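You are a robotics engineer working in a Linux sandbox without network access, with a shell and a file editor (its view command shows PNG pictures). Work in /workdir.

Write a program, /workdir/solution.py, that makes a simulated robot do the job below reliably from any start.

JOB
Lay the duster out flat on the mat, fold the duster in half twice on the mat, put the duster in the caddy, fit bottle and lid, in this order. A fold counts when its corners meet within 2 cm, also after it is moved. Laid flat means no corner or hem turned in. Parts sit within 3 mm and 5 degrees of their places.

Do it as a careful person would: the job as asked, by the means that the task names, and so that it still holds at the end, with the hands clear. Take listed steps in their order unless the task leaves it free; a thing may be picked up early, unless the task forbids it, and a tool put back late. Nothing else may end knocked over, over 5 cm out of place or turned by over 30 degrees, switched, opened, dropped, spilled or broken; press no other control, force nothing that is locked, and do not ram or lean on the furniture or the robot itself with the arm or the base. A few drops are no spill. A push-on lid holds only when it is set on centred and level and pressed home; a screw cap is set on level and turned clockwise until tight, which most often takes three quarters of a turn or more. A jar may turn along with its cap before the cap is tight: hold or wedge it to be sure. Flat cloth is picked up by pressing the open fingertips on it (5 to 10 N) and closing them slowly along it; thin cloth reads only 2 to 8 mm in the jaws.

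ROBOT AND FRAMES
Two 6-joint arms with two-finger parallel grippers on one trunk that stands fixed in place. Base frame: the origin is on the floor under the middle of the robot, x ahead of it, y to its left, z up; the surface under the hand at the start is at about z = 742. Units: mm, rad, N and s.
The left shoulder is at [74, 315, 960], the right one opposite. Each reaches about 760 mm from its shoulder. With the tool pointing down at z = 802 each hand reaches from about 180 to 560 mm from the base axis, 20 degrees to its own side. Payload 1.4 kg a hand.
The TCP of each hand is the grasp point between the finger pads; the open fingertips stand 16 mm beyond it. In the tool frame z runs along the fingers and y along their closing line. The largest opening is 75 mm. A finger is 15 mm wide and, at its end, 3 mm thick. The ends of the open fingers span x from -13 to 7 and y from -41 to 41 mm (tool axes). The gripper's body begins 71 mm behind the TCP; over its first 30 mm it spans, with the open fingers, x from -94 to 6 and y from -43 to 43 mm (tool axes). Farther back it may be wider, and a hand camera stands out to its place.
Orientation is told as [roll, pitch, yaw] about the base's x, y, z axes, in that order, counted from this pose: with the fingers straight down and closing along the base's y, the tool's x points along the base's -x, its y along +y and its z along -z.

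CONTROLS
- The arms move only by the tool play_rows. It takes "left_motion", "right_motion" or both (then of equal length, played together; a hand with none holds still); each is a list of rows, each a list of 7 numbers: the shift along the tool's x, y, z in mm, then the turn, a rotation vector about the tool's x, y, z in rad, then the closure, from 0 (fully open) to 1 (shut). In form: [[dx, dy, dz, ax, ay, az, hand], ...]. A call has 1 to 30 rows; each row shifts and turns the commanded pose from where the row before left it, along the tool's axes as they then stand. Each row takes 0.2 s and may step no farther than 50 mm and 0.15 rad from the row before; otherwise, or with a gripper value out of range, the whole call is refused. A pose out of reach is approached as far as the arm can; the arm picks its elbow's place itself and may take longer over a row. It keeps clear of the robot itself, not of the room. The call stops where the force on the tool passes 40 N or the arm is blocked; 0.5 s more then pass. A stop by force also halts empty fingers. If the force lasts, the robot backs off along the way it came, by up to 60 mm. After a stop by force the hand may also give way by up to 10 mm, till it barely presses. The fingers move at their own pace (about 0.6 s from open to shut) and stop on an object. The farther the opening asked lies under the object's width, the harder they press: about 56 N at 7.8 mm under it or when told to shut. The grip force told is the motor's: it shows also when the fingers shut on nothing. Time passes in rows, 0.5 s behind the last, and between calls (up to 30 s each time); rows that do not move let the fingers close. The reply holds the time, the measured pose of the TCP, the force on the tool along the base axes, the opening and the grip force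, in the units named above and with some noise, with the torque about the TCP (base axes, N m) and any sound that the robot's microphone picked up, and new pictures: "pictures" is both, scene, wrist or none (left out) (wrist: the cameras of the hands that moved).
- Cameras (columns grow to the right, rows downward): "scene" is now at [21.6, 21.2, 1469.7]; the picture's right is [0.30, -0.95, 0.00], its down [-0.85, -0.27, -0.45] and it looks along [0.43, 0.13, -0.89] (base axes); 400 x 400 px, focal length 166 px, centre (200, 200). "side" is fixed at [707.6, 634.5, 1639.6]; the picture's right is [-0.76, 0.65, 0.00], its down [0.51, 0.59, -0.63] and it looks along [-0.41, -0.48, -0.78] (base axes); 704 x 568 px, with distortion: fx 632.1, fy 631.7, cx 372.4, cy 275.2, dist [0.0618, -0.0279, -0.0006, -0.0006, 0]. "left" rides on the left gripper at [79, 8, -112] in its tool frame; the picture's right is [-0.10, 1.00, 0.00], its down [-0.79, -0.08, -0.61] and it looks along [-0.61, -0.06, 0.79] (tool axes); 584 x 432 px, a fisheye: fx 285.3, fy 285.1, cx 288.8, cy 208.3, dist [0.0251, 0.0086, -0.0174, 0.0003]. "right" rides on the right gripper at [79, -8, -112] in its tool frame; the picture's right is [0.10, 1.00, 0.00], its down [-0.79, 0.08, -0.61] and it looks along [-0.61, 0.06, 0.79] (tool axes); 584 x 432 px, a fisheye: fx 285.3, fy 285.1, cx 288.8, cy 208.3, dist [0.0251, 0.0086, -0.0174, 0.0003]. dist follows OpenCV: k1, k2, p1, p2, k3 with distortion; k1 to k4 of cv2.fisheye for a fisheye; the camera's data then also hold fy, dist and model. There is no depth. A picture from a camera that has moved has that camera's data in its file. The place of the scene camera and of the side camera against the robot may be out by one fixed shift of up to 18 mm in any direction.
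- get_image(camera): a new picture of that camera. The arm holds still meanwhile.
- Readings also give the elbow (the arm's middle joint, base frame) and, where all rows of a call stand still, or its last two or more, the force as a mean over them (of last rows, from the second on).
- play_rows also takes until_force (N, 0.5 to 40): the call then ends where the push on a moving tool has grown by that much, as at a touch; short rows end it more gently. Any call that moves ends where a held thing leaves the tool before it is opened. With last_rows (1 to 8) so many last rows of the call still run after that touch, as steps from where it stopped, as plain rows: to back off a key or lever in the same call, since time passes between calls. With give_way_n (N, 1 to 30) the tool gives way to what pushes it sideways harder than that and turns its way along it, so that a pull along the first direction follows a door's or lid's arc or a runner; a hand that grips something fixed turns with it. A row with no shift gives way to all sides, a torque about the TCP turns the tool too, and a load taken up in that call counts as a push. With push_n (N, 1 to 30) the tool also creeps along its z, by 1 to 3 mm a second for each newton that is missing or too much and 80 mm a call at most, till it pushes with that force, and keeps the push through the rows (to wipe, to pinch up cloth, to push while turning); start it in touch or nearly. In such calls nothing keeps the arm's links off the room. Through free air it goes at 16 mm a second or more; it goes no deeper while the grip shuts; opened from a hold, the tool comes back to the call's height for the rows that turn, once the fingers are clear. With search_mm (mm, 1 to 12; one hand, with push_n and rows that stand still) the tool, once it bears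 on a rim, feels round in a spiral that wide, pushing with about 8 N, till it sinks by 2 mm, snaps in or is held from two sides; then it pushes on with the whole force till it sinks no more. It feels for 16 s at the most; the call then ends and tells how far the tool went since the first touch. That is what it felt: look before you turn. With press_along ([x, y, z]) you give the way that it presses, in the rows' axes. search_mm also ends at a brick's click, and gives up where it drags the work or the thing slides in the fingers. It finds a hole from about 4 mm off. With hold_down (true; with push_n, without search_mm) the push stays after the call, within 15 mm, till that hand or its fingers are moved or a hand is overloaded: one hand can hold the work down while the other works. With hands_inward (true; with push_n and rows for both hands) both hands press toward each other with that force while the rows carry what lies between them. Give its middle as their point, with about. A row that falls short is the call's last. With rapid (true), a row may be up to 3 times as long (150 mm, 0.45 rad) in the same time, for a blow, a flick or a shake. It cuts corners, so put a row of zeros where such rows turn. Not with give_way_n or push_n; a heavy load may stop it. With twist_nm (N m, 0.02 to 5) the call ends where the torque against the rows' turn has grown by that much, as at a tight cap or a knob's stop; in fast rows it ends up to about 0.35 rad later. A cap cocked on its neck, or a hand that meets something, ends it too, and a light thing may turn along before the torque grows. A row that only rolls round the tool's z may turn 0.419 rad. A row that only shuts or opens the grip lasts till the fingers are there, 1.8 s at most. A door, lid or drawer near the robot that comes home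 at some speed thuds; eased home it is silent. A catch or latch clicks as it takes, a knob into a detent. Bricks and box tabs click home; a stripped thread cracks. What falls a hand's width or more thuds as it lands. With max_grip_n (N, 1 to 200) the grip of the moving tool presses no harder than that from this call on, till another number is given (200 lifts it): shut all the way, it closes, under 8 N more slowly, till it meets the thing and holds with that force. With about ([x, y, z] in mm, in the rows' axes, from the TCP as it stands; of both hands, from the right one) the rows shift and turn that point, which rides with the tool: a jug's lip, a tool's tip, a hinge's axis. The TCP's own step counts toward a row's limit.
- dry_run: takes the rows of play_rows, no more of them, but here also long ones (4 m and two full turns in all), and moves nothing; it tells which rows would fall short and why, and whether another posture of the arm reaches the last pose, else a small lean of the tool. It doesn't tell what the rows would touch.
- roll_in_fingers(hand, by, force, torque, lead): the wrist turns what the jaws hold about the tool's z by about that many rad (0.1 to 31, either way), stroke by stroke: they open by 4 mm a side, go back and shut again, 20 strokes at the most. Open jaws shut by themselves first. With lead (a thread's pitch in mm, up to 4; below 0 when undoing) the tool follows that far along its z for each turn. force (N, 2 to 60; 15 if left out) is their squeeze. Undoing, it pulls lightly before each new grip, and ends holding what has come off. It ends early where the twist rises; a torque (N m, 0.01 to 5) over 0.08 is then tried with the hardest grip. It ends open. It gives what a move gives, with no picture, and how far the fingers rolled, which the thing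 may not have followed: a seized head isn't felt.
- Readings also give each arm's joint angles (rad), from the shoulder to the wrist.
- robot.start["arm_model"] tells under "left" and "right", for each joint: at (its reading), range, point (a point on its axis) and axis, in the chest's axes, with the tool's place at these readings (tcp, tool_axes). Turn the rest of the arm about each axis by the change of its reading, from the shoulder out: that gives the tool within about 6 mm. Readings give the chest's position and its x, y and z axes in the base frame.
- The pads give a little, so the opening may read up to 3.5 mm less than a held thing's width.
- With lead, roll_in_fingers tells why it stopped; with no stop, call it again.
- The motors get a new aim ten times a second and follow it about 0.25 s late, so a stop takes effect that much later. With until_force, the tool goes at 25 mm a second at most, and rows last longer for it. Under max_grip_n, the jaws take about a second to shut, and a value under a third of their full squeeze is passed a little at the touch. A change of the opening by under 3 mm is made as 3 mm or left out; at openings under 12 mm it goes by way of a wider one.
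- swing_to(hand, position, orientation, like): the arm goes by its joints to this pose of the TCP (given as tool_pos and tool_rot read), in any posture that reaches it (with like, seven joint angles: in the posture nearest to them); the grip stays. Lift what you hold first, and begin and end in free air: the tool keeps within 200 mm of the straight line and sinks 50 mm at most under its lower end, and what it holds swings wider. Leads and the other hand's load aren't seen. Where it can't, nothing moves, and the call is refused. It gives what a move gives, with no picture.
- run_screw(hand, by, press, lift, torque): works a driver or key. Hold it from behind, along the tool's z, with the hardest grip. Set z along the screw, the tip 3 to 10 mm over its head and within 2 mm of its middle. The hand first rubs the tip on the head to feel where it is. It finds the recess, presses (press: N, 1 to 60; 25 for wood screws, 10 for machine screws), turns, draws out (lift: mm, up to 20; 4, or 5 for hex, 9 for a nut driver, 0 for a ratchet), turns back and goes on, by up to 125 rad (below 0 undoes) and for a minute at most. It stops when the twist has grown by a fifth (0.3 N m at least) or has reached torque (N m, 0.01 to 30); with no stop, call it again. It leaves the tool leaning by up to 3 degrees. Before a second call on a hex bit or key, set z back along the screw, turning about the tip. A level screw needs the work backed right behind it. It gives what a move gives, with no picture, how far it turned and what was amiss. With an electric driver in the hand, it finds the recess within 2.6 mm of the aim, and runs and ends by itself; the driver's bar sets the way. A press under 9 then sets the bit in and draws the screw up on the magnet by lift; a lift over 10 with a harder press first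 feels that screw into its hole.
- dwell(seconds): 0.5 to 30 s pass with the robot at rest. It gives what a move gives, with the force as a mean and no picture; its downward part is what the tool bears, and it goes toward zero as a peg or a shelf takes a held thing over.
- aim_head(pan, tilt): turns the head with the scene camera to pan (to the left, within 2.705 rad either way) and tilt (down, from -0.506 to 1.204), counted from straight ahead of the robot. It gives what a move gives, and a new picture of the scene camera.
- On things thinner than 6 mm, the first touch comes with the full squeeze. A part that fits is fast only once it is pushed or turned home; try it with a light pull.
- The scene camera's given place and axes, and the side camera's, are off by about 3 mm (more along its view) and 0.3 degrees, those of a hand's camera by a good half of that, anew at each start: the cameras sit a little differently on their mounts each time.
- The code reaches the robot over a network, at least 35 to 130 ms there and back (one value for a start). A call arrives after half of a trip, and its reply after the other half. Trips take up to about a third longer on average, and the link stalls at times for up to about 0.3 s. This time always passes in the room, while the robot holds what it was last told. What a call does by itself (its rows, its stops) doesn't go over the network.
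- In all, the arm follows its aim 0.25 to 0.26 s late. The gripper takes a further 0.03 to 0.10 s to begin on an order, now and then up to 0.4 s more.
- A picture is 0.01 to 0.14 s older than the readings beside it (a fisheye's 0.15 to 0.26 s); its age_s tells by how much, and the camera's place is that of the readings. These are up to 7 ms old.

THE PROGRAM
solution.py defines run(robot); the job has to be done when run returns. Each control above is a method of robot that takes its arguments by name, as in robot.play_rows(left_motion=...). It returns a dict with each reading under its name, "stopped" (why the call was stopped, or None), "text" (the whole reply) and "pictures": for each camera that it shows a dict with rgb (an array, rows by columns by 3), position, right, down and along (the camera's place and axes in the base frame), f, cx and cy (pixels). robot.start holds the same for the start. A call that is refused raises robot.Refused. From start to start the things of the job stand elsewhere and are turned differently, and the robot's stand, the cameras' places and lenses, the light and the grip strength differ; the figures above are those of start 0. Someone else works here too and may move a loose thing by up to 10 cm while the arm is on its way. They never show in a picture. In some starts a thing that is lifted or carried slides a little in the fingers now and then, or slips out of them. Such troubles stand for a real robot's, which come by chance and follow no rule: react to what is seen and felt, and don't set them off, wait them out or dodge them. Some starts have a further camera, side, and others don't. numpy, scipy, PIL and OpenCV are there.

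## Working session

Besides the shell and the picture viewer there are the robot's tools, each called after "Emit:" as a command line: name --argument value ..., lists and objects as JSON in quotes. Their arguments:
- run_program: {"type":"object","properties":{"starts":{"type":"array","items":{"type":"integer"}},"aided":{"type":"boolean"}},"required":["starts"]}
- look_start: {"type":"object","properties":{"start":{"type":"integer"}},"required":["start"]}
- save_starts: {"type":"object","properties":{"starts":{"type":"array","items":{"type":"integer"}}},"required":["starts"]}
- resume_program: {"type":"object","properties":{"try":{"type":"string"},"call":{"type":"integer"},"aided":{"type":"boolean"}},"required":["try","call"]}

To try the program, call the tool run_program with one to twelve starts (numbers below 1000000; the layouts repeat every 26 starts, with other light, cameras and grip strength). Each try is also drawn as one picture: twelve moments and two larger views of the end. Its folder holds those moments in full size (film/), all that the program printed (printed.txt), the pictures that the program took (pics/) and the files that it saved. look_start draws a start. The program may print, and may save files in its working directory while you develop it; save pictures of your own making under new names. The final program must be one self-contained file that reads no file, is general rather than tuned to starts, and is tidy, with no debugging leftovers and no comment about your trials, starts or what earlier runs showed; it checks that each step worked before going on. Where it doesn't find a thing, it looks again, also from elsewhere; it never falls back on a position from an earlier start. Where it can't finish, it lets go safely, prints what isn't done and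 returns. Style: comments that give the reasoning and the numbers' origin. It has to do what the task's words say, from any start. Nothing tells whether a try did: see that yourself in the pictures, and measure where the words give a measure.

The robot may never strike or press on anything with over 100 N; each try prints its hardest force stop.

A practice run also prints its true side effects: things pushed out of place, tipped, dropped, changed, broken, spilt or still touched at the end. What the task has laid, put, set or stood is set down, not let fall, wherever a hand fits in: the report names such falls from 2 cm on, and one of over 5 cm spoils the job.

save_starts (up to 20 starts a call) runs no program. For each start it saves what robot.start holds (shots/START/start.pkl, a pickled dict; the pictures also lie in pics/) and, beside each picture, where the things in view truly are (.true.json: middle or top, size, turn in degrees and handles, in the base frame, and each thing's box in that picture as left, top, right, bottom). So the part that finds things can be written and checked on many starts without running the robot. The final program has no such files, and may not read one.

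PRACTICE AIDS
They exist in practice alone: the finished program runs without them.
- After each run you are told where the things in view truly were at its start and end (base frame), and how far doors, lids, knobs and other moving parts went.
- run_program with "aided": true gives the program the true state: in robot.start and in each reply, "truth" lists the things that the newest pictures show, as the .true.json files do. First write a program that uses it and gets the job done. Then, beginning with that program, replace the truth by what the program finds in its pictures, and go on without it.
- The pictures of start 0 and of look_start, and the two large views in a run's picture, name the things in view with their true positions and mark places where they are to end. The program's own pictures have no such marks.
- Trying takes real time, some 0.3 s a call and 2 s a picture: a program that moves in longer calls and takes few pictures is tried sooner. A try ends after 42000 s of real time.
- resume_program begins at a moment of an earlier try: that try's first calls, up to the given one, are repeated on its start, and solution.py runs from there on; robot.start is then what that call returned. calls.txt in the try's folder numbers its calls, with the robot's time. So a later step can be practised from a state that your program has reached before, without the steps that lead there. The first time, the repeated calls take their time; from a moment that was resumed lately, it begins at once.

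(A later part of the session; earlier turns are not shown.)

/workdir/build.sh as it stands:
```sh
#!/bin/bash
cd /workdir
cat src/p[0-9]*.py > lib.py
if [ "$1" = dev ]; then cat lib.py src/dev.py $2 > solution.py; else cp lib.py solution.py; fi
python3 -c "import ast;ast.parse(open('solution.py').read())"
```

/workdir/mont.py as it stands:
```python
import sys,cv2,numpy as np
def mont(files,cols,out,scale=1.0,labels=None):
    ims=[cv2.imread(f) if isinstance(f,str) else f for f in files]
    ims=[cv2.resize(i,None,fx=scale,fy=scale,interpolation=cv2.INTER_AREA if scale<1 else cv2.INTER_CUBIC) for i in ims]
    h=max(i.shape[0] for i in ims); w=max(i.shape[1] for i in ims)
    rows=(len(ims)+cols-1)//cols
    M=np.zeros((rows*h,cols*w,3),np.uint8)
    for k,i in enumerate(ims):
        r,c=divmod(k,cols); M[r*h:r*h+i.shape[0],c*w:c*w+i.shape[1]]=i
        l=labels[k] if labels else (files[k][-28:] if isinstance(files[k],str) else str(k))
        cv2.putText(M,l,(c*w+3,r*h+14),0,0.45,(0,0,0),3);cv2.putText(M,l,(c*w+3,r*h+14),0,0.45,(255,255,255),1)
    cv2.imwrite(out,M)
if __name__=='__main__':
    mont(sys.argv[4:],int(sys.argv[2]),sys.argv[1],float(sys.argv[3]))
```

```bash
cd /workdir && cat src/p1_geometry.py src/p2_camera.py
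```

```text
import numpy as np
import cv2
from scipy import ndimage
from scipy.optimize import least_squares
from scipy.spatial.transform import Rotation

# ----------------------------------------------------------------------------
# Geometry and kinematics (mm, rad)
# ----------------------------------------------------------------------------

MAT_Z = 742.0       # top of the mat, from the task
TABLE_Z = 740.0     # the mat is 2 mm thick
MAT_HALF = 210.0    # the mat is 420 mm square
TIP = 16.0          # the fingertips stand this far beyond the TCP
OPENING = 75.0
UP = np.array([0.0, 0.0, 1.0])
FINGERS_DOWN = np.diag([-1.0, 1.0, -1.0])   # tool axes at roll = pitch = yaw = 0
SIDE = {"left": 1, "right": -1}
OTHER = {"left": "right", "right": "left"}

# Joint ranges of robot.start["arm_model"] (its third joint is locked and left
# out), less a margin for the friction lead that is added to every command.
JOINT_MIN = np.array([-2.50, -1.45, 0.10, -1.49, 0.10, -2.00])
JOINT_MAX = np.array([2.50, 2.00, 2.95, 1.49, 3.04, 2.00])


class Failed(Exception):
    """A step cannot be finished; the text says why."""


def turn(vector):
    return Rotation.from_rotvec(vector).as_matrix()


def turn_vector(matrix):
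    return Rotation.from_matrix(matrix).as_rotvec()


def norm(v):
    return float(np.linalg.norm(v))


def unit(v):
    return np.asarray(v, float) / max(norm(v), 1e-9)


def heading(v):
    return float(np.arctan2(v[1], v[0]))


def along(angle):
    return np.array([np.cos(angle), np.sin(angle)])


def wrap(angle, period=2 * np.pi):
    return (angle + period / 2) % period - period / 2


def at(xy, z):
    return np.array([xy[0], xy[1], z], float)


def cross2(a, b):
    return a[..., 0] * b[..., 1] - a[..., 1] * b[..., 0]


def arm_base(hand):
    """Where the first joint's upright axis passes the shoulder's height."""
    return np.array([60.0, 300.0 * SIDE[hand], 960.0])


def forward(hand, q):
    """TCP, tool axes, and a point and the axis of each joint.

    The link lengths are the distances between the axes in arm_model."""
    s = SIDE[hand]
    links = [((0, 0, 0), (0, 0, -s), q[0]),
             ((20, 0, 0), (0, 1, 0), q[1]),
             ((0, 0, 264), (0, 1, 0), q[2] - np.pi / 2),
             ((245, 0, 60), (0, 1, 0), q[3]),
             ((74, 0, 0), (0, 0, s), q[4] - np.pi / 2),
             ((0, 0, 0), (-s, 0, 0), q[5])]
    p, rot, points, axes = arm_base(hand), np.eye(3), [], []
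    for offset, axis, angle in links:
        p = p + rot @ offset
        points.append(p)
        axes.append(rot @ axis)
        rot = rot @ turn(np.multiply(axis, angle))
    tool = rot @ np.array([[0, 0, 1], [0, 1, 0], [-1, 0, 0]])
    return p + rot @ (166.3, 0, -44), tool, np.array(points), np.array(axes)


def inverse(hand, p, rot):
    """Joint angles (elbow up) and the reach in mm that is left to spare."""
    s = SIDE[hand]
    wrist = p - 44 * rot[:, 0] - 166.3 * rot[:, 2] - arm_base(hand)
    azimuth = heading(wrist)
    out = at(along(azimuth), 0)
    across = np.array([-out[1], out[0], 0.0])
    z = rot[:, 2]
    pitch = np.arctan2(-z[2], z @ out)
    r = np.hypot(*wrist[:2]) - 20 - 74 * np.cos(pitch)
    h = wrist[2] + 74 * np.sin(pitch)
    upper, fore, span = 264.0, np.hypot(245, 60), np.hypot(r, h)
    bend = np.arccos(np.clip((span**2 - upper**2 - fore**2) / (2 * upper * fore), -1, 1))
    shoulder = np.arctan2(r, h) - np.arctan2(fore * np.sin(bend), upper + fore * np.cos(bend))
    elbow = bend + np.arctan2(60, 245)
    x0 = -np.sin(pitch) * out - np.cos(pitch) * UP
    y0 = np.array([z[1] * x0[2] - z[2] * x0[1], z[2] * x0[0] - z[0] * x0[2], z[0] * x0[1] - z[1] * x0[0]])
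    roll = np.arctan2(rot[:, 0] @ y0, rot[:, 0] @ x0)
    q = [-s * azimuth, shoulder, elbow, pitch - shoulder - elbow + np.pi / 2,
         np.pi / 2 + s * np.arcsin(np.clip(z @ across, -1, 1)), -s * roll]
    return np.array(q), upper + fore - span


def reaches(hand, p, rot, spare=14.0, margin=0.07):
    """The margins cover the few mm and degrees by which the true arm differs."""
    q, left = inverse(hand, p, rot)
    return left >= spare and np.all(q >= JOINT_MIN + margin) and np.all(q <= JOINT_MAX - margin)


def bearing(hand, p):
    return heading(np.asarray(p)[:2] - arm_base(hand)[:2])


def facing(yaw, pitch=0.0):
    """Fingers down, closing across the heading `yaw`, then swung forward by `pitch`.

    The hand's camera is at the back and looks along that heading."""
    return turn(yaw * UP) @ turn([0, -pitch, 0]) @ FINGERS_DOWN


class Stance:
    """Where the middle of the fingertips is (x = -3, z = 16 in the tool) and how the hand faces."""

    def __init__(self, tips, yaw, pitch=0.0):
        self.tips, self.yaw, self.pitch = np.array(tips, float), float(yaw), float(pitch)

    def moved(self, shift):
        return Stance(self.tips + shift, self.yaw, self.pitch)

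    def raised_to(self, z):
        return Stance(at(self.tips, z), self.yaw, self.pitch)

    def leant(self, hand, lean):
        rot = turn(at(lean * along(bearing(hand, self.tips) - np.pi / 2), 0)) @ facing(self.yaw, self.pitch)
        return self.tips - rot @ (-3, 0, TIP), rot

    def lean(self, hand):
        """How far the hand must swing away from its shoulder to get there; None if it cannot."""
        for high in np.arange(0, 1.75, 0.1):
            if reaches(hand, *self.leant(hand, high)):
                low = max(high - 0.1, 0)
                for _ in range(5 if high else 0):
                    middle = (low + high) / 2
                    low, high = (low, middle) if reaches(hand, *self.leant(hand, middle)) else (middle, high)
                return high
        return None

    def pose(self, hand):
        lean = self.lean(hand)
        if lean is None:    # as near as the arm gets
            lean = max(np.arange(0, 1.55, 0.1), key=lambda a: inverse(hand, *self.leant(hand, a))[1])
        return self.leant(hand, lean)


def wrist_yaw(hand, tips, yaw, most=1.8):
    """The yaw nearest to `yaw` that the last joint allows at this place."""
    home = bearing(hand, tips)
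    return home + float(np.clip(wrap(yaw - home), -most, most))


# ----------------------------------------------------------------------------
# Cameras and colours
# ----------------------------------------------------------------------------

class View:
    """One picture with its lens and its place."""

    def __init__(self, picture):
        self.rgb = np.asarray(picture["rgb"])
        self.p = np.array(picture["position"], float)
        axes = np.array([picture["right"], picture["down"], picture["along"]], float)
        self.rot = Rotation.from_matrix(axes.T).as_matrix()
        self.focal = np.array([picture["f"], picture.get("fy", picture["f"])], float)
        self.centre = np.array([picture["cx"], picture["cy"]], float) - 0.5   # pixel middles are whole numbers here
        self.fisheye = np.array(picture["dist"][:4]) if picture.get("model") == "fisheye" else None
        self.smooth = cv2.GaussianBlur(self.rgb.astype(np.float32), (0, 0), 0.7)
        # Shares of red, green and blue don't depend on the light; the 20 calms the noise in the dark.
        self.share = self.smooth / (self.smooth.sum(2, keepdims=True) + 20)

    def _stretch(self, theta):
        return 1 + sum(k * theta ** (2 * i + 2) for i, k in enumerate(self.fisheye))

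    def rays(self, uv):
        """Unit rays of pixels, in the camera's axes."""
        m = (np.reshape(uv, (-1, 2)) - self.centre) / self.focal
        radius = np.maximum(np.hypot(*m.T), 1e-9)
        theta = np.arctan(radius)
        if self.fisheye is not None:
            for _ in range(8):
                theta = radius / self._stretch(theta)
        return np.c_[m * (np.sin(theta) / radius)[:, None], np.cos(theta)]

    def project(self, points):
        c = (np.reshape(points, (-1, 3)) - self.p) @ self.rot
        radius = np.maximum(np.hypot(c[:, 0], c[:, 1]), 1e-9)
        theta = np.minimum(np.arctan2(radius, c[:, 2]), 1.4)
        out = np.tan(theta) if self.fisheye is None else theta * self._stretch(theta)
        return c[:, :2] * (out / radius)[:, None] * self.focal + self.centre

    def on_plane(self, uv, z):
        d = self.rays(uv) @ self.rot.T
        return self.p + d * ((z - self.p[2]) / np.minimum(d[:, 2], -0.02))[:, None]

    def inside(self, uv, border=3):
        """In the frame and, for a fisheye, in its image circle (radius about 305 px)."""
        rows, cols = self.rgb.shape[:2]
        ok = np.all((uv >= border) & (uv <= np.array([cols, rows]) - 1 - border), axis=-1)
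        return ok & (np.linalg.norm(uv - self.centre, axis=-1) < 300 - border)

    # The mat has about 0.3 more blue than red in its shares, the bluish-grey table under 0.08.
    def blue(self):
        r, g, b = np.moveaxis(self.share, 2, 0)
        return (b - r > 0.16) & (b - g > 0.07)

    def yellow(self):
        r, g, b = np.moveaxis(self.share, 2, 0)
        return (np.minimum(r, g) - b > 0.12) & (r - g < 0.13)

    def red(self):
        r, g, b = np.moveaxis(self.share, 2, 0)
        return (r - g > 0.10) & (g - b < 0.06)

    def grey(self):
        return np.ptp(self.share, axis=2) < 0.12


def sample(image, uv):
    return ndimage.map_coordinates(image, [uv[..., 1], uv[..., 0]], order=1, mode="nearest")


def blobs(mask, least):
    """The connected parts of a mask with at least so many pixels, largest first."""
    count, labels, stats, _ = cv2.connectedComponentsWithStats(mask.astype(np.uint8))
    order = sorted(range(1, count), key=lambda i: -stats[i, cv2.CC_STAT_AREA])
    return [labels == i for i in order if stats[i, cv2.CC_STAT_AREA] >= least]


def outline(mask, step=2):
    """Points on the outer border of a mask, with their outward normals."""
    contours, _ = cv2.findContours(mask.astype(np.uint8), cv2.RETR_EXTERNAL, cv2.CHAIN_APPROX_NONE)
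    uv = np.vstack([c[::step, 0] for c in contours] + [np.zeros((0, 2))]).astype(float)
    soft = cv2.GaussianBlur(mask.astype(np.float32), (0, 0), 2.5)
    normal = -np.c_[sample(cv2.Sobel(soft, -1, 1, 0), uv), sample(cv2.Sobel(soft, -1, 0, 1), uv)]
    return uv, normal / (np.linalg.norm(normal, axis=1, keepdims=True) + 1e-9)


def sharpen_edge(image, uv, normal):
    """Moves border points along their normals to where `image` rises most."""
    steps = np.arange(-3.5, 4.6, 0.5)
    profile = sample(image, uv[:, None] + steps[:, None] * normal[:, None])
    rise = np.maximum(np.diff(profile, axis=1), 0) ** 2
    return uv + normal * ((rise @ (steps[1:] - 0.25)) / (rise.sum(1) + 1e-9))[:, None]


class Square:
    """A level square: the mat, the caddy's rim, the lid or the flat duster."""

    def __init__(self, centre, yaw, half):
        self.centre, self.yaw, self.half = np.array(centre[:2], float), float(yaw), float(half)
        self.axes = np.array([along(yaw), along(yaw + np.pi / 2)])

    def local(self, points):
        return (np.asarray(points)[..., :2] - self.centre) @ self.axes.T

    def place(self, local):
        return self.centre + np.asarray(local, float) @ self.axes

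    def outside(self, points):
        """How far points lie outside the nearest side (below 0 inside)."""
        return np.abs(self.local(points)).max(-1) - self.half

    def side_of(self, points):
        """0 to 3 for the side that each point lies at."""
        q = self.local(points)
        return np.where(np.abs(q[:, 0]) > np.abs(q[:, 1]), 2 * (q[:, 0] < 0), 1 + 2 * (q[:, 1] < 0))

    def corners(self):
        return self.place(self.half * np.array([[-1, -1], [1, -1], [1, 1], [-1, 1]]))


def mat_border(view):
    """Pixels where the blue mat meets the bare table, to a fraction of a pixel."""
    blue = cv2.morphologyEx(view.blue().astype(np.uint8), cv2.MORPH_OPEN, np.ones((3, 3)))
    parts = blobs(blue, 0.003 * blue.size)
    if not parts:
        return np.zeros((0, 2))
    uv, normal = outline(np.any(parts, axis=0), 2 if view.fisheye is not None else 1)
    beyond, within, red = uv + 4 * normal, uv - 4 * normal, view.smooth[..., 0]
    ok = view.inside(beyond) & (sample(view.grey().astype(np.float32), beyond) > 0.9)
    ok &= sample(red, beyond) > 1.35 * sample(red, within) + 5   # the table is lighter, the gripper darker
    return sharpen_edge(0.6 * red + 0.4 * view.smooth[..., 1], uv[ok], normal[ok])


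def border_misfit(square, z, rays, p, rot):
    """About how many radians each ray misses the square's nearest side by, and its point."""
    d = rays @ rot.T
    dive = np.minimum(d[:, 2], -0.05)
    length = (z - p[2]) / dive
    points = p + d * length[:, None]
    crossing = np.sum(d[:, :2] * square.axes[square.side_of(points) % 2], axis=1)
    return square.outside(points) / length * -dive / np.hypot(dive, crossing), points
```

```bash
cd /workdir && cat src/p3_arm.py
```

```text
# ----------------------------------------------------------------------------
# The arms: self-calibration on the mat, and moves that allow for friction
# ----------------------------------------------------------------------------

class Calibration:
    """Kalman filter for how an arm truly stands, given its readings.

    The readings are off by up to 6 degrees. Every hand picture that shows the
    mat's edges tells the camera's true pose, and so trains this model. All
    places in the program are thereby counted from the mat.

    Unknowns, as (mean, spread), from fits of this model to the arms:"""

    PRIOR = np.array(
        [(0, .015), (0, .02), (0, .02), (0, .05), (0, .05), (0, .06)]              # joint offsets, rad
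        + [(.42, .15), (.08, .05), (.05, .05), (.07, .1), (.15, .1), (.12, .1)]    # twist per rad of lag
        + [(0, 1e-6), (.0008, .0005), (0, .0015), (.007, .004), (.008, .01), (.004, .01)]  # sag per N m
        + [(0, 1.5), (0, 1.5), (0, 4), (0, .003), (0, .003), (0, .003)]            # tool shift and turn
        + [(6, 14), (0, 14), (0, 5), (0, .008), (-.015, .008)])                    # base shift and lean
    UNMODELLED = np.diag(np.square([0.8, 0.8, 0.6, 0.002, 0.002, 0.002]))          # what such fits leave

    def __init__(self, hand):
        self.hand = hand
        self.mean = self.PRIOR[:, 0].copy()
        self.cov = np.diag(self.PRIOR[:, 1] ** 2)

    def pose(self, q, lag):
        """The true TCP and tool axes, and how they change with the unknowns."""
        p, rot, points, axes = forward(self.hand, q)
        # Rough masses (kg) of the links and the hand; only the trend with posture matters.
        masses = [(1, points[1:3].mean(0), 1.2), (2, points[2:4].mean(0), 1.0),
                  (4, points[4], 0.85), (5, p - rot @ (30, 0, 95), 0.8)]
        load = 9.81e-3 * sum(m * (np.arange(6) <= link) * cross2(c - points, axes) for link, c, m in masses)
        m = self.mean
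        p, rot, points, axes = forward(self.hand, q + m[:6] + m[6:12] * lag + m[12:18] * load)
        joints = np.vstack([np.cross(axes, p - points).T, axes.T])
        arm, lean = p + rot @ m[18:21] - points[0], turn([m[27], m[28], 0])
        base = np.vstack([np.c_[np.eye(3), np.cross(np.eye(3)[:2], arm).T], np.c_[np.zeros((3, 3)), np.eye(3)[:, :2]]])
        slope = np.hstack([joints, joints * lag, joints * load, np.kron(np.eye(2), rot), base])
        return points[0] + m[24:27] + lean @ arm, lean @ rot @ turn(m[21:24]), slope

    def joints_for(self, p, rot):
        """The readings at which the tool truly has this pose."""
        aim_p, aim_rot = p, rot
        for _ in range(3):
            q = np.clip(inverse(self.hand, aim_p, aim_rot)[0], JOINT_MIN, JOINT_MAX)
            true_p, true_rot, _ = self.pose(q, np.zeros(6))
            read_p, read_rot = forward(self.hand, q)[:2]
            aim_p, aim_rot = p + read_p - true_p, rot @ true_rot.T @ read_rot
        return np.clip(inverse(self.hand, aim_p, aim_rot)[0], JOINT_MIN, JOINT_MAX)

    def correct(self, view, read, q, lag, mat, learn):
        """Gives the view its true place, and the tool's as view.tool; learns from the mat's edges."""
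        p, rot, slope = self.pose(q, lag)
        offset, mount = read[1].T @ (view.p - read[0]), read[1].T @ view.rot
        rays = view.rays(mat_border(view))
        spread = slope @ self.cov @ slope.T + self.UNMODELLED * (1 if learn else 6)
        whiten = np.linalg.cholesky(np.linalg.inv(spread)).T
        x, view.support = np.zeros(6), 0

        def misfit(x):
            tool = turn(x[3:]) @ rot
            return view.focal[0] * border_misfit(mat, MAT_Z, rays, p + x[:3] + tool @ offset, tool @ mount)[0]

        def slope_at(x):
            steps = np.diag([0.1] * 3 + [0.0003] * 3)
            return np.array([(misfit(x + s) - misfit(x - s)) / (2 * s.sum()) for s in steps]).T

        if len(rays) >= 30:
            # Neighbouring border points err together, so each counts as if good to 1 px only.
            first = np.clip(view.focal[0] * np.sqrt(np.trace(spread[3:, 3:])) + 2, 3, 25)
            for width in np.repeat(np.geomspace(first, 0.7, 5), 3):
                r, grad = misfit(x), slope_at(x)
                weight = 1 / (1 + (r / width) ** 2) ** 2 / max(width / 2, 1) ** 2
                info = grad.T @ (weight[:, None] * grad)
                pull = grad.T @ (weight * (grad @ x - r))
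                x = np.linalg.solve(info + whiten.T @ whiten, pull)
            support = int(np.sum(np.abs(misfit(x)) < 0.8))
            if support >= max(25, 0.4 * len(rays)) and norm(whiten @ x) < 7:
                view.support = support
                if learn:
                    gain = self.cov @ slope.T @ whiten.T @ whiten
                    self.mean += gain @ x
                    self.cov -= gain @ (spread - np.linalg.inv(info + whiten.T @ whiten)) @ gain.T
            else:
                x = np.zeros(6)
        view.tool = p + x[:3], turn(x[3:]) @ rot
        view.p, view.rot = view.tool[0] + view.tool[1] @ offset, view.tool[1] @ mount
        view.surprise = x


class Arm:
    # Friction leaves each joint about this far short of its command (readings against commands).
    FRICTION = np.array([0.005, 0.018, 0.016, 0.011, 0.010, 0.009])
    STIFFNESS = np.array([80.0, 80.0, 80.0, 10.0, 10.0, 10.0])   # N m / rad; agrees with the force readings

    def __init__(self, hand, reply):
        self.hand = hand
        self.calibration = Calibration(hand)
        self.closure, self.stance = 0.0, None
        self.take(reply)
        self.anchor()

    def take(self, reply):
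        rot = Rotation.from_euler("xyz", reply[self.hand + "_tool_rot"]).as_matrix() @ FINGERS_DOWN
        self.read = np.array(reply[self.hand + "_tool_pos"], float), rot
        self.q = inverse(self.hand, *self.read)[0]
        self.width = reply[self.hand + "_width"]
        self.force = np.array(reply.get(self.hand + "_mean force", reply[self.hand + "_force"]), float)

    def anchor(self):
        """Takes the present readings for the commanded pose."""
        self.sent, self.aim, self.lead = self.read, self.q.copy(), np.zeros(6)
        self.goal = self.pose()

    def lag(self):
        return np.clip(self.q - inverse(self.hand, *self.sent)[0], -0.04, 0.04)

    def pose(self):
        return self.calibration.pose(self.q, self.lag())[:2]

    def tips(self):
        p, rot = self.pose()
        return p + rot @ (-3, 0, TIP)

    def command(self, q):
        """Joint command that brings the arm to q: it leads by the friction, the way each joint goes."""
        step = q - self.aim
        moving = np.abs(step) > 0.0015
        self.lead = np.where(moving, np.sign(step) * self.FRICTION, self.lead)
        self.aim = np.where(moving, q, self.aim)
        return q + self.lead

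    def row_to(self, q, closure):
        p, rot = forward(self.hand, q)[:2]
        row = [*(self.sent[1].T @ (p - self.sent[0])), *turn_vector(self.sent[1].T @ rot), closure]
        self.sent = p, rot
        return [float(v) for v in row]


def rows_needed(hand, q0, q1):
    """A row may go 50 mm and 0.15 rad at most; the fastest eighth of the move sets the pace."""
    poses = [forward(hand, q)[:2] for q in np.linspace(q0, q1, 9)]
    pace = max(max(norm(p1 - p0) / 46, norm(turn_vector(rot0.T @ rot1)) / 0.138)
               for (p0, rot0), (p1, rot1) in zip(poses, poses[1:]))
    return max(1, int(np.ceil(8 * pace)), int(np.ceil(np.abs(q1 - q0).max() / 0.16)))


class Rig:
    """Both arms and the cameras. Poses given to it are true ones: (TCP, tool axes)."""

    def __init__(self, robot):
        self.robot = robot
        self.arms = {hand: Arm(hand, robot.start) for hand in SIDE}
        self.mat = None

    def take(self, reply):
        for arm in self.arms.values():
            arm.take(reply)
        return reply

    def play(self, commands, still=0, **options):
        """Plays joint commands, given for each hand as a list of (angles, closure).

        Returns False if the robot stopped early (a knock, or a slip out of the fingers)."""
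        rows = {hand: [] for hand in commands}
        for step in zip(*commands.values()):
            starts = {hand: inverse(hand, *self.arms[hand].sent)[0] for hand in commands}
            parts = max(rows_needed(hand, starts[hand], q) for hand, (q, _) in zip(commands, step))
            for hand, (q, closure) in zip(commands, step):
                arm = self.arms[hand]
                arm.closure = closure
                rows[hand] += [arm.row_to(starts[hand] + (q - starts[hand]) * (i + 1) / parts, closure)
                               for i in range(parts)]
        for hand in rows:
            rows[hand] += [[0.0] * 6 + [float(self.arms[hand].closure)]] * still
        count = len(next(iter(rows.values())))
        for first in range(0, count, 30):
            reply = self.take(self.robot.play_rows(
                **{hand + "_motion": r[first:first + 30] for hand, r in rows.items()}, **options))
            if reply["stopped"]:
                print("stopped:", reply["stopped"])
                for hand in commands:
                    self.recover(hand)
                return False
        return True

    def recover(self, hand):
        """After a stop the commanded pose is unknown; swing_to sets it outright."""
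        arm = self.arms[hand]
        p, rot = arm.read[0] + 4 * UP, arm.read[1]
        angles = Rotation.from_matrix(rot @ FINGERS_DOWN).as_euler("xyz")
        try:
            self.take(self.robot.swing_to(hand=hand, position=p.tolist(), orientation=angles.tolist(),
                                          like=np.insert(arm.q, 2, 0).tolist()))
            arm.anchor()
            arm.sent = p, rot
        except self.robot.Refused:
            arm.anchor()

    def follow(self, paths, still=0, **options):
        """Goes through the poses of each hand's path by the joints, a row or more to each."""
        commands = {}
        for hand, path in paths.items():
            arm = self.arms[hand]
            commands[hand] = [(arm.command(arm.calibration.joints_for(*pose)), arm.closure) for pose in path]
            arm.goal = path[-1]
        return self.play(commands, still, **options)

    def swing(self, goals, still=0):
        """By the joints to these poses or stances, for free air."""
        for hand, goal in goals.items():
            self.arms[hand].stance = goal if isinstance(goal, Stance) else None
        return self.follow({hand: [goal.pose(hand) if isinstance(goal, Stance) else goal]
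                            for hand, goal in goals.items()}, still)

    def line(self, *legs, still=0, **options):
        """Straight from stance to stance; each leg is ({hand: stance}, mm to a row)."""
        paths = {hand: [] for hand in legs[0][0]}
        for goals, step in legs:
            # The yaw is counted from the arm's bearing, so it never passes the last joint's end stops.
            ends = {hand: [np.r_[s.tips, wrap(s.yaw - bearing(hand, s.tips)), s.pitch]
                           for s in (self.arms[hand].stance, goal)] for hand, goal in goals.items()}
            count = int(np.ceil(max(max(norm((b - a)[:3]) / step, norm((b - a)[3:]) / 0.12, 1)
                                    for a, b in ends.values())))
            for hand, (a, b) in ends.items():
                for x in np.linspace(a, b, count + 1)[1:]:
                    paths[hand].append(Stance(x[:3], x[3] + bearing(hand, x), x[4]).pose(hand))
                self.arms[hand].stance = goals[hand]
        return self.follow(paths, still, **options)

    def press(self, hands, force, still=1):
        """Leans the fingertips on what is under them, by bending the soft joints just so far."""
        commands = {}
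        for hand in hands:
            arm = self.arms[hand]
            q = arm.calibration.joints_for(*arm.goal)
            p, rot, points, axes = forward(hand, q)
            torque = np.cross(axes, p + rot @ (-3, 0, TIP) - points) @ (-force * UP) / 1000
            commands[hand] = [(arm.command(q + share * torque / Arm.STIFFNESS), arm.closure) for share in (0.5, 1)]
        return self.play(commands, still)

    def settle(self, hands, within=2.0, tries=3):
        """Takes out what friction has left between each hand and its goal."""
        for _ in range(tries):
            commands = {}
            for hand in hands:
                arm = self.arms[hand]
                p, rot = arm.pose()
                if norm(p - arm.goal[0]) + 100 * norm(turn_vector(rot @ arm.goal[1].T)) <= within + 0.5:
                    continue
                error = arm.calibration.joints_for(*arm.goal) - arm.calibration.joints_for(p, rot)
                lead, way = inverse(hand, *arm.sent)[0] - arm.q, np.sign(error)
                # A joint that is pushed the right way already needs the rest of the way on top;
                # one that must turn back needs its friction the other way as well.
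                moving = np.abs(error) > np.array([1, 1, 1, 2, 2, 4]) * 0.001
                arm.lead = np.where(moving, way * np.maximum(way * lead, 0.85 * Arm.FRICTION), lead)
                arm.aim = arm.q + error * moving
                commands[hand] = [(arm.aim + arm.lead, arm.closure)]
            if not commands:
                return
            self.play(commands, still=1)

    def grip(self, widths, rows=1, still=0, **options):
        """Moves the jaws to these openings in so many rows."""
        commands = {}
        for hand, width in widths.items():
            arm = self.arms[hand]
            q = inverse(hand, *arm.sent)[0]
            steps = np.linspace(arm.closure, 1 - width / OPENING, rows + 1)[1:]
            # Small steps under 12 mm would go by way of a wider opening, so the last step is a long one.
            steps[:-1] = np.minimum(steps[:-1], 0.8)
            # A row that only works the jaws may last 1.8 s; with a hair of roll it lasts 0.2 s.
            commands[hand] = [(q + (0, 0, 0, 0, 0, 0.002 * ((rows - i) % 2 == 0)), float(c)) for i, c in enumerate(steps)]
        return self.play(commands, still, **options)

    def look(self, hand, learn=True):
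        """A picture from a hand at rest, with its true place. learn=False while the hand bears on something."""
        arm = self.arms[hand]
        view = View(self.robot.get_image(camera=hand)["pictures"][hand])
        arm.calibration.correct(view, arm.read, arm.q, arm.lag(), self.mat, learn)
        view.hand, view.width = hand, arm.width
        return view
```

```bash
cd /workdir && cat src/p4_looking.py src/dev.py e3.py vw.py
```

```text
# ----------------------------------------------------------------------------
# Looking
# ----------------------------------------------------------------------------

def scene_view(rig, target=None):
    """A picture from the head, turned to the target first if one is given."""
    if target is None:
        return View(rig.robot.get_image(camera="scene")["pictures"]["scene"])
    pan = np.clip(heading(target), -2.7, 2.7)
    tilt = np.clip(np.arctan2(1470 - MAT_Z, norm(target[:2]) - 20), 0, 1.2)   # the head is at z = 1470
    return View(rig.take(rig.robot.aim_head(pan=float(pan), tilt=float(tilt)))["pictures"]["scene"])


def find_mat(view):
    """The mat in a picture from the head, or None."""
    for part in blobs(view.blue(), 300):
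        points = view.on_plane(np.argwhere(part)[:, ::-1], MAT_Z)[:, :2]
        centre, size, angle = cv2.minAreaRect(points.astype(np.float32))
        if np.abs(np.array(size) / (2 * MAT_HALF) - 1).max() > 0.15:
            continue
        border = view.on_plane(mat_border(view), MAT_Z)
        first = np.r_[centre, wrap(np.radians(angle), np.pi / 2)]
        border = border[np.abs(Square(first[:2], first[2], MAT_HALF).outside(border)) < 25]
        if len(border) > 60:
            fit = least_squares(lambda x: Square(x[:2], x[2], MAT_HALF).outside(border), first,
                                loss="soft_l1", f_scale=3, x_scale=[1, 1, 0.005]).x
            return Square(fit[:2], fit[2], MAT_HALF)
    return None


def hand_camera(hand):
    """Place and axes of a hand's camera in its tool frame, as the task gives them."""
    s = SIDE[hand]
    axes = np.array([[-0.10 * s, 1.0, 0.0], [-0.79, -0.08 * s, -0.61], [-0.61, -0.06 * s, 0.79]])
    return np.array([79.0, 8.0 * s, -112.0]), Rotation.from_matrix(axes.T).as_matrix()


def behind_gripper(uv, width):
    """Which pixels of a hand's picture its own gripper may hide (outline read off the pictures)."""
    across, v = np.abs(uv[..., 0] - 290), uv[..., 1]
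    inner = width * 0.98   # the fingertips part by about 2 px for each mm of opening
    finger = (v > 155) & (across > 0.85 * inner - 8) & (across < inner + 14 + (v - 155) * (0.6 + width / 220))
    return finger | ((v > 285) & (across < 215))


def viewpoint(rig, hand, points, distance, width, lowest=880.0, unlike=()):
    """A pose from which the hand's camera sees these points steeply and past its fingers."""
    offset, mount = hand_camera(hand)
    arm, points = rig.arms[hand], np.reshape(points, (-1, 3))
    centre, best = points.mean(0), (np.inf, None)
    rng = np.random.default_rng(0)
    home = bearing(hand, centre)
    for _ in range(2500):
        rot = turn(rng.uniform(-0.2, 1.0) * at(along(home - np.pi / 2), 0)) @ \
            facing(home + rng.uniform(-1.9, 1.9), rng.uniform(-0.6, 0.3))
        sight = rot @ mount @ unit([rng.uniform(-0.4, 0.4), rng.uniform(-0.55, -0.15), 1])
        eye = centre - sight * distance * rng.uniform(0.85, 1.2)
        p = eye - rot @ offset
        if p[2] < lowest or min(p[0], eye[0]) < 190 or not reaches(hand, p, rot):
            continue
        c = (points - eye) @ rot @ mount
        radius = np.hypot(c[:, 0], c[:, 1]) + 1e-9
        uv = (289, 208) + 285 * c[:, :2] * (np.arctan2(radius, c[:, 2]) / radius)[:, None]
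        seen = (uv[:, 1] > 14) & (np.hypot(*(uv - (289, 208)).T) < 265) & ~behind_gripper(uv, width)
        cost = 6 * (1 - seen.mean()) + 2.0 * (1 + sight[2]) + abs(norm(eye - centre) / distance - 1)
        cost += 0.08 * np.abs(inverse(hand, p, rot)[0] - arm.q).max()
        cost += sum(max(0.0, 1.5 - norm(eye - v.p) / 100) for v in unlike)
        best = min(best, (cost, (p, rot)), key=lambda b: b[0])
    return best[1]


def park(rig, hands, still=0):
    """Up and out to the side, out of the other hand's way and of the head's view."""
    goals = {}
    for hand in hands:
        rest, now = Stance((280, 400 * SIDE[hand], 965), 0, 0.15), rig.arms[hand].stance
        if now is None or norm(now.tips - rest.tips) > 1:
            goals[hand] = rest
    if goals:
        rig.swing(goals, still)


def look_at(rig, hand, points, distance, width=0.0, lowest=880.0, unlike=()):
    """Moves an empty hand to a good viewpoint and takes the picture."""
    pose = viewpoint(rig, hand, points, distance, width, lowest, unlike)
    if pose is None:
        return None
    rig.arms[hand].closure = 1 - width / OPENING
    rig.swing({hand: pose}, still=3)
    return rig.look(hand)


def spread_over(square, z, count=5):
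    grid = np.linspace(-square.half, square.half, count)
    return np.array([at(square.place((a, b)), z) for a in grid for b in grid])


def calibrate(rig):
    """Finds the mat, then lets each hand see it from three sides."""
    park(rig, SIDE, still=1)
    for target in ((430, 50), (430, 300), (430, -250), (700, 0)):
        rig.mat = find_mat(scene_view(rig, np.array(target, float)))
        if rig.mat is not None:
            break
    else:
        raise Failed("the mat was not found")
    for hand in SIDE:
        views = []
        for _ in range(6):
            view = look_at(rig, hand, spread_over(rig.mat, MAT_Z), 400, unlike=views)
            views += [view] if view is not None else []
            if sum(v.support > 100 for v in views) == 3:
                break
        else:
            raise Failed("the %s hand does not see the mat's edges" % hand)
        park(rig, [hand])


# ---- development only ----
import pickle, os, time
DEV = dict(views=[], truth=None, t=0, calls=0, log=[], rig=None)
def say(*a):
    s = ' '.join(np.array2string(np.asarray(x), precision=1, suppress_small=True) if isinstance(x, np.ndarray) else ('%.2f' % x if isinstance(x, float) else str(x)) for x in a)
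    with open('dev.txt', 'a') as f: f.write('[%d %.0fs] %s\n' % (DEV['calls'], DEV['t'], s))
class Spy:
    def __init__(s, robot): s.r = robot; s.start = robot.start; s.Refused = robot.Refused; DEV['truth'] = robot.start.get('truth')
    def __getattr__(s, n):
        f = getattr(s.r, n)
        def g(**k):
            r = f(**k); DEV['calls'] += 1; DEV['t'] = r.get('t', DEV['t'])
            if r.get('truth'):
                old = {t['name'] + ('T' if 'top' in t else ''): t for t in DEV['truth'] or []}
                old.update({t['name'] + ('T' if 'top' in t else ''): t for t in r['truth']}); DEV['truth'] = list(old.values())
            if r.get('stopped'): say('STOPPED', r['stopped'])
            if 'sound' in r.get('text', '') or 'heard' in r.get('text', ''): say('SOUND', [l for l in r['text'].split('\n') if 'sound' in l or 'heard' in l])
            return r
        return g
def truth(name, top=False):
    for t in DEV['truth'] or []:
        if t['name'] == name and ('top' in t) == top: return t
def keep(view, label=''):
    d = {k: v for k, v in view.__dict__.items() if k not in ('smooth', 'share', 'rgb')}
    os.makedirs('views', exist_ok=True); n = len(DEV['views']); DEV['views'].append(0)
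    cv2.imwrite('views/%03d.png' % n, view.rgb[:, :, ::-1])
    pickle.dump((d, label, DEV['truth'], DEV['calls'], DEV['rig'] and DEV['rig'].mat and DEV['rig'].mat.__dict__), open('views/%03d.pkl' % n, 'wb'))
    du = truth('duster')
    say('view', n, label, getattr(view, 'hand', ''), getattr(view, 'support', ''), *([view.surprise * [1, 1, 1, 57, 57, 57]] if hasattr(view, 'surprise') else []), *([np.array(du['own_corners']).astype(int).tolist(), du['lies_open']] if du else []))
    return view
_look = Rig.look
def _look2(self, hand, *a, **k):
    DEV['rig'] = self
    import sys
    return keep(_look(self, hand, *a, **k), sys._getframe(1).f_code.co_name)
Rig.look = _look2
def side(rig, label='side'):
    v = rig.robot.get_image(camera='side')['pictures']['side']; keep(View(v), label)
def _flat(o):
    if isinstance(o, Spy): return None
    if type(o).__name__ in globals() and hasattr(o, '__dict__'): return ('__obj__', type(o).__name__, _flat(o.__dict__))
    if isinstance(o, dict): return {k: _flat(v) for k, v in o.items()}
    if isinstance(o, (list, tuple)): return type(o)(_flat(v) for v in o)
    return o
def _unflat(o):
    if isinstance(o, tuple) and len(o) == 3 and isinstance(o[0], str) and o[0] == '__obj__':
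        x = object.__new__(globals()[o[1]]); x.__dict__.update(_unflat(o[2])); return x
    if isinstance(o, dict): return {k: _unflat(v) for k, v in o.items()}
    if isinstance(o, (list, tuple)): return type(o)(_unflat(v) for v in o)
    return o
def save_state(obj, name):
    pickle.dump((_flat(obj), DEV['truth']), open('state_%s.pkl' % name, 'wb')); say('STATE', name)
def load_state(path, robot):
    obj, DEV['truth'] = pickle.load(open(path, 'rb')); obj = _unflat(obj); getattr(obj, 'rig', obj).robot = robot; return obj
def grasp(hand,xy,yaw,free=0.6,z=MAT_Z,flip=0.0):
    best=(np.inf,None)
    for dy in np.arange(-free,free+.01,.1):
        for k,y in enumerate((yaw+dy,yaw+dy+np.pi)):
            for pitch in np.arange(-.6,.71,.05):
                c=abs(pitch)*1.5+abs(dy)+0.1*abs(wrap(y-bearing(hand,xy)))+flip*k
                if c>=best[0]: continue
                s=Stance(at(xy,z),y,pitch)
                if reaches(hand,*s.leant(hand,0)) and reaches(hand,*s.moved(25*UP).leant(hand,0)): best=(c,s)
    return best[1]
def pinch(rig,G,opening=45,force=6):
    for h in G: rig.arms[h].closure=1-opening/OPENING
    up=lambda dz:{h:s.moved(dz*UP) for h,s in G.items()}
    rig.swing({h:s.raised_to(880) for h,s in G.items()})
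    rig.line((up(45),30),still=3)
    for h in G: rig.look(h)
    rig.line((up(10),15),still=1); rig.settle(G,2.0,1); rig.line((up(2),10))
    if force: rig.press(G,force)
    for h in G: say('press err',rig.arms[h].pose()[0]-rig.arms[h].goal[0],rig.arms[h].force)
    rig.grip({h:0 for h in G},rows=5,still=1)
    rig.line((up(50),15),still=1)
    for h in G: rig.look(h); say('width',rig.arms[h].width)
    return all(rig.arms[h].width>.5 for h in G)
def release(rig,hands):
    rig.grip({h:32 for h in hands},rows=2,still=1)
    rig.line(({h:rig.arms[h].stance.moved(40*UP) for h in hands},15),({h:rig.arms[h].stance.raised_to(880) for h in hands},40))
def overview(rig,h,n=2,keep_other=False,c=None):
    if not keep_other: park(rig,[OTHER[h]])
    vs=[]
    for i in range(n): vs.append(look_at(rig,h,spread_over(Square(rig.mat.centre+(-40,0) if c is None else c,0,160),MAT_Z),370,unlike=vs))
def S(h,xy,z,yaw,pitch=0): return Stance(at(xy,z),wrist_yaw(h,xy,yaw),pitch)
def run(robot):
    robot=Spy(robot); rig=Rig(robot); calibrate(rig)
    off=rig.mat.centre-truth('mat',True)['top'][:2]; say('mat off',off,rig.mat.yaw)
    C=lambda:np.array(truth('duster')['own_corners'])+at(off,0)
    mid=lambda:np.array(truth('duster')['centre'])[:2]+off
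    var=int(os.getcwd().split('start')[-1]); m=rig.mat.centre
    h='left' if m[1]>40 else 'right'; o=OTHER[h]; sd=SIDE[h]; x=m[0]-80
    say('STEP heap',h,var)
    for dz in (28,40):
        g=grasp(h,mid(),bearing(h,mid()),z=truth('duster')['top_z']-dz)
        if pinch(rig,{h:g},50,0): break
    top=S(h,(x,m[1]+sd*130),1070,bearing(h,(x,m[1])))
    rig.line(({h:top},35))
    if var%2:
        rig.line(*[({h:top.moved(UP*z)},50) for z in (-45,0,-45,0,-45,0)],still=1)
    side(rig); L=1070-C()[:,2].min(); say('hang',L)
    z1=min(1070,MAT_Z+L+10)
    rig.line(({h:top.raised_to(z1)},35),({h:S(h,(x,m[1]+sd*(130-L*.95)),780,top.yaw)},30))
    release(rig,[h]); overview(rig,h)
    say('STEP corner')
    c=C(); i=int(np.argmax(c[:,1]*sd)); d=unit(mid()-c[i,:2])
    if not pinch(rig,{h:grasp(h,c[i,:2]+d*18,heading(d),flip=.3)}): return
    y0=rig.arms[h].stance.yaw; rel=(0,np.pi/2,np.pi)[(var//2)%3]
    yaw=-sd*(np.pi/2-rel); say('rel',rel,'pinched facing in',float(np.cos(y0-heading(d))))
    rig.line(({h:S(h,(x,m[1]),1000,y0)},35),({h:S(h,(x,m[1]-sd*200),1190,yaw)},35),still=3); side(rig)
    c=C(); say('diag',norm(c[i]-c[(i+2)%4]),norm(c[i]-c[(i+1)%4]),norm(c[i]-c[(i-1)%4]))
    rig.line(({h:S(h,(x,m[1]+sd*190),800,yaw)},30),still=1)
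    side(rig); overview(rig,o,2,True,np.array([x,m[1]-sd*70]))
    say('STEP second')
    c=C(); j=max(((i+1)%4,(i-1)%4),key=lambda j:abs(c[j,0]-mid()[0])); d=unit(mid()-c[j,:2])
    g=grasp(o,c[j,:2]+d*14,heading(d),z=max(MAT_Z,c[j,2]-10))
    if g is None or not pinch(rig,{o:g},36,6 if c[j,2]<752 else 0): return
    side_len=300; yc=np.clip(0,m[1]-40,m[1]+40)
    both=lambda x,z,w,yaw,pitch=0:{k:S(k,(x,yc+SIDE[k]*w/2),z,SIDE[k]*yaw,pitch) for k in SIDE}
    x0=max(m[0]-200,230); x1=m[0]+105
    rig.line((both(x0+60,900,230,0),30),(both(x0,1060,250,0),30),still=2); side(rig); c=C(); say('edge',norm(c[i]-c[j]),norm(c[(i+2)%4]-c[(j+2)%4]),rig.arms[h].force)
    rig.line((both(x0,1060,275,0),10),still=2); side(rig); c=C(); say('edge',norm(c[i]-c[j]),norm(c[(i+2)%4]-c[(j+2)%4]),rig.arms[h].force)
    rig.line((both(x1-30,765,275,0.3),30),(both(x1,750,275,0.4),15),still=1); side(rig)
    release(rig,SIDE); overview(rig,h); side(rig)
    park(rig,SIDE,2); save_state(rig,'a')
import sys,glob,pickle,cv2
from mont import mont
run=glob.glob('runs/'+sys.argv[1])[0]; cols=int(sys.argv[2]); sc=float(sys.argv[3]); ids=[]
for a in sys.argv[4:]:
    if '-' in a: x,y=a.split('-'); ids+=range(int(x),int(y)+1)
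    else: ids.append(int(a))
ims=[cv2.imread(f'{run}/views/{i:03d}.png') for i in ids]; ids=[i for i,m in zip(ids,ims) if m is not None]; ims=[m for m in ims if m is not None]
ims=[cv2.resize(m,(535,432),interpolation=cv2.INTER_AREA) if m.shape[0]>500 else m for m in ims]
mont(ims,cols,'v/a.png',sc,[f"{i} {pickle.load(open(f'{run}/views/{i:03d}.pkl','rb'))[1]}" for i in ids])
```

```bash
cd /workdir && ./build.sh dev e3.py
```

```text
(no output)
```

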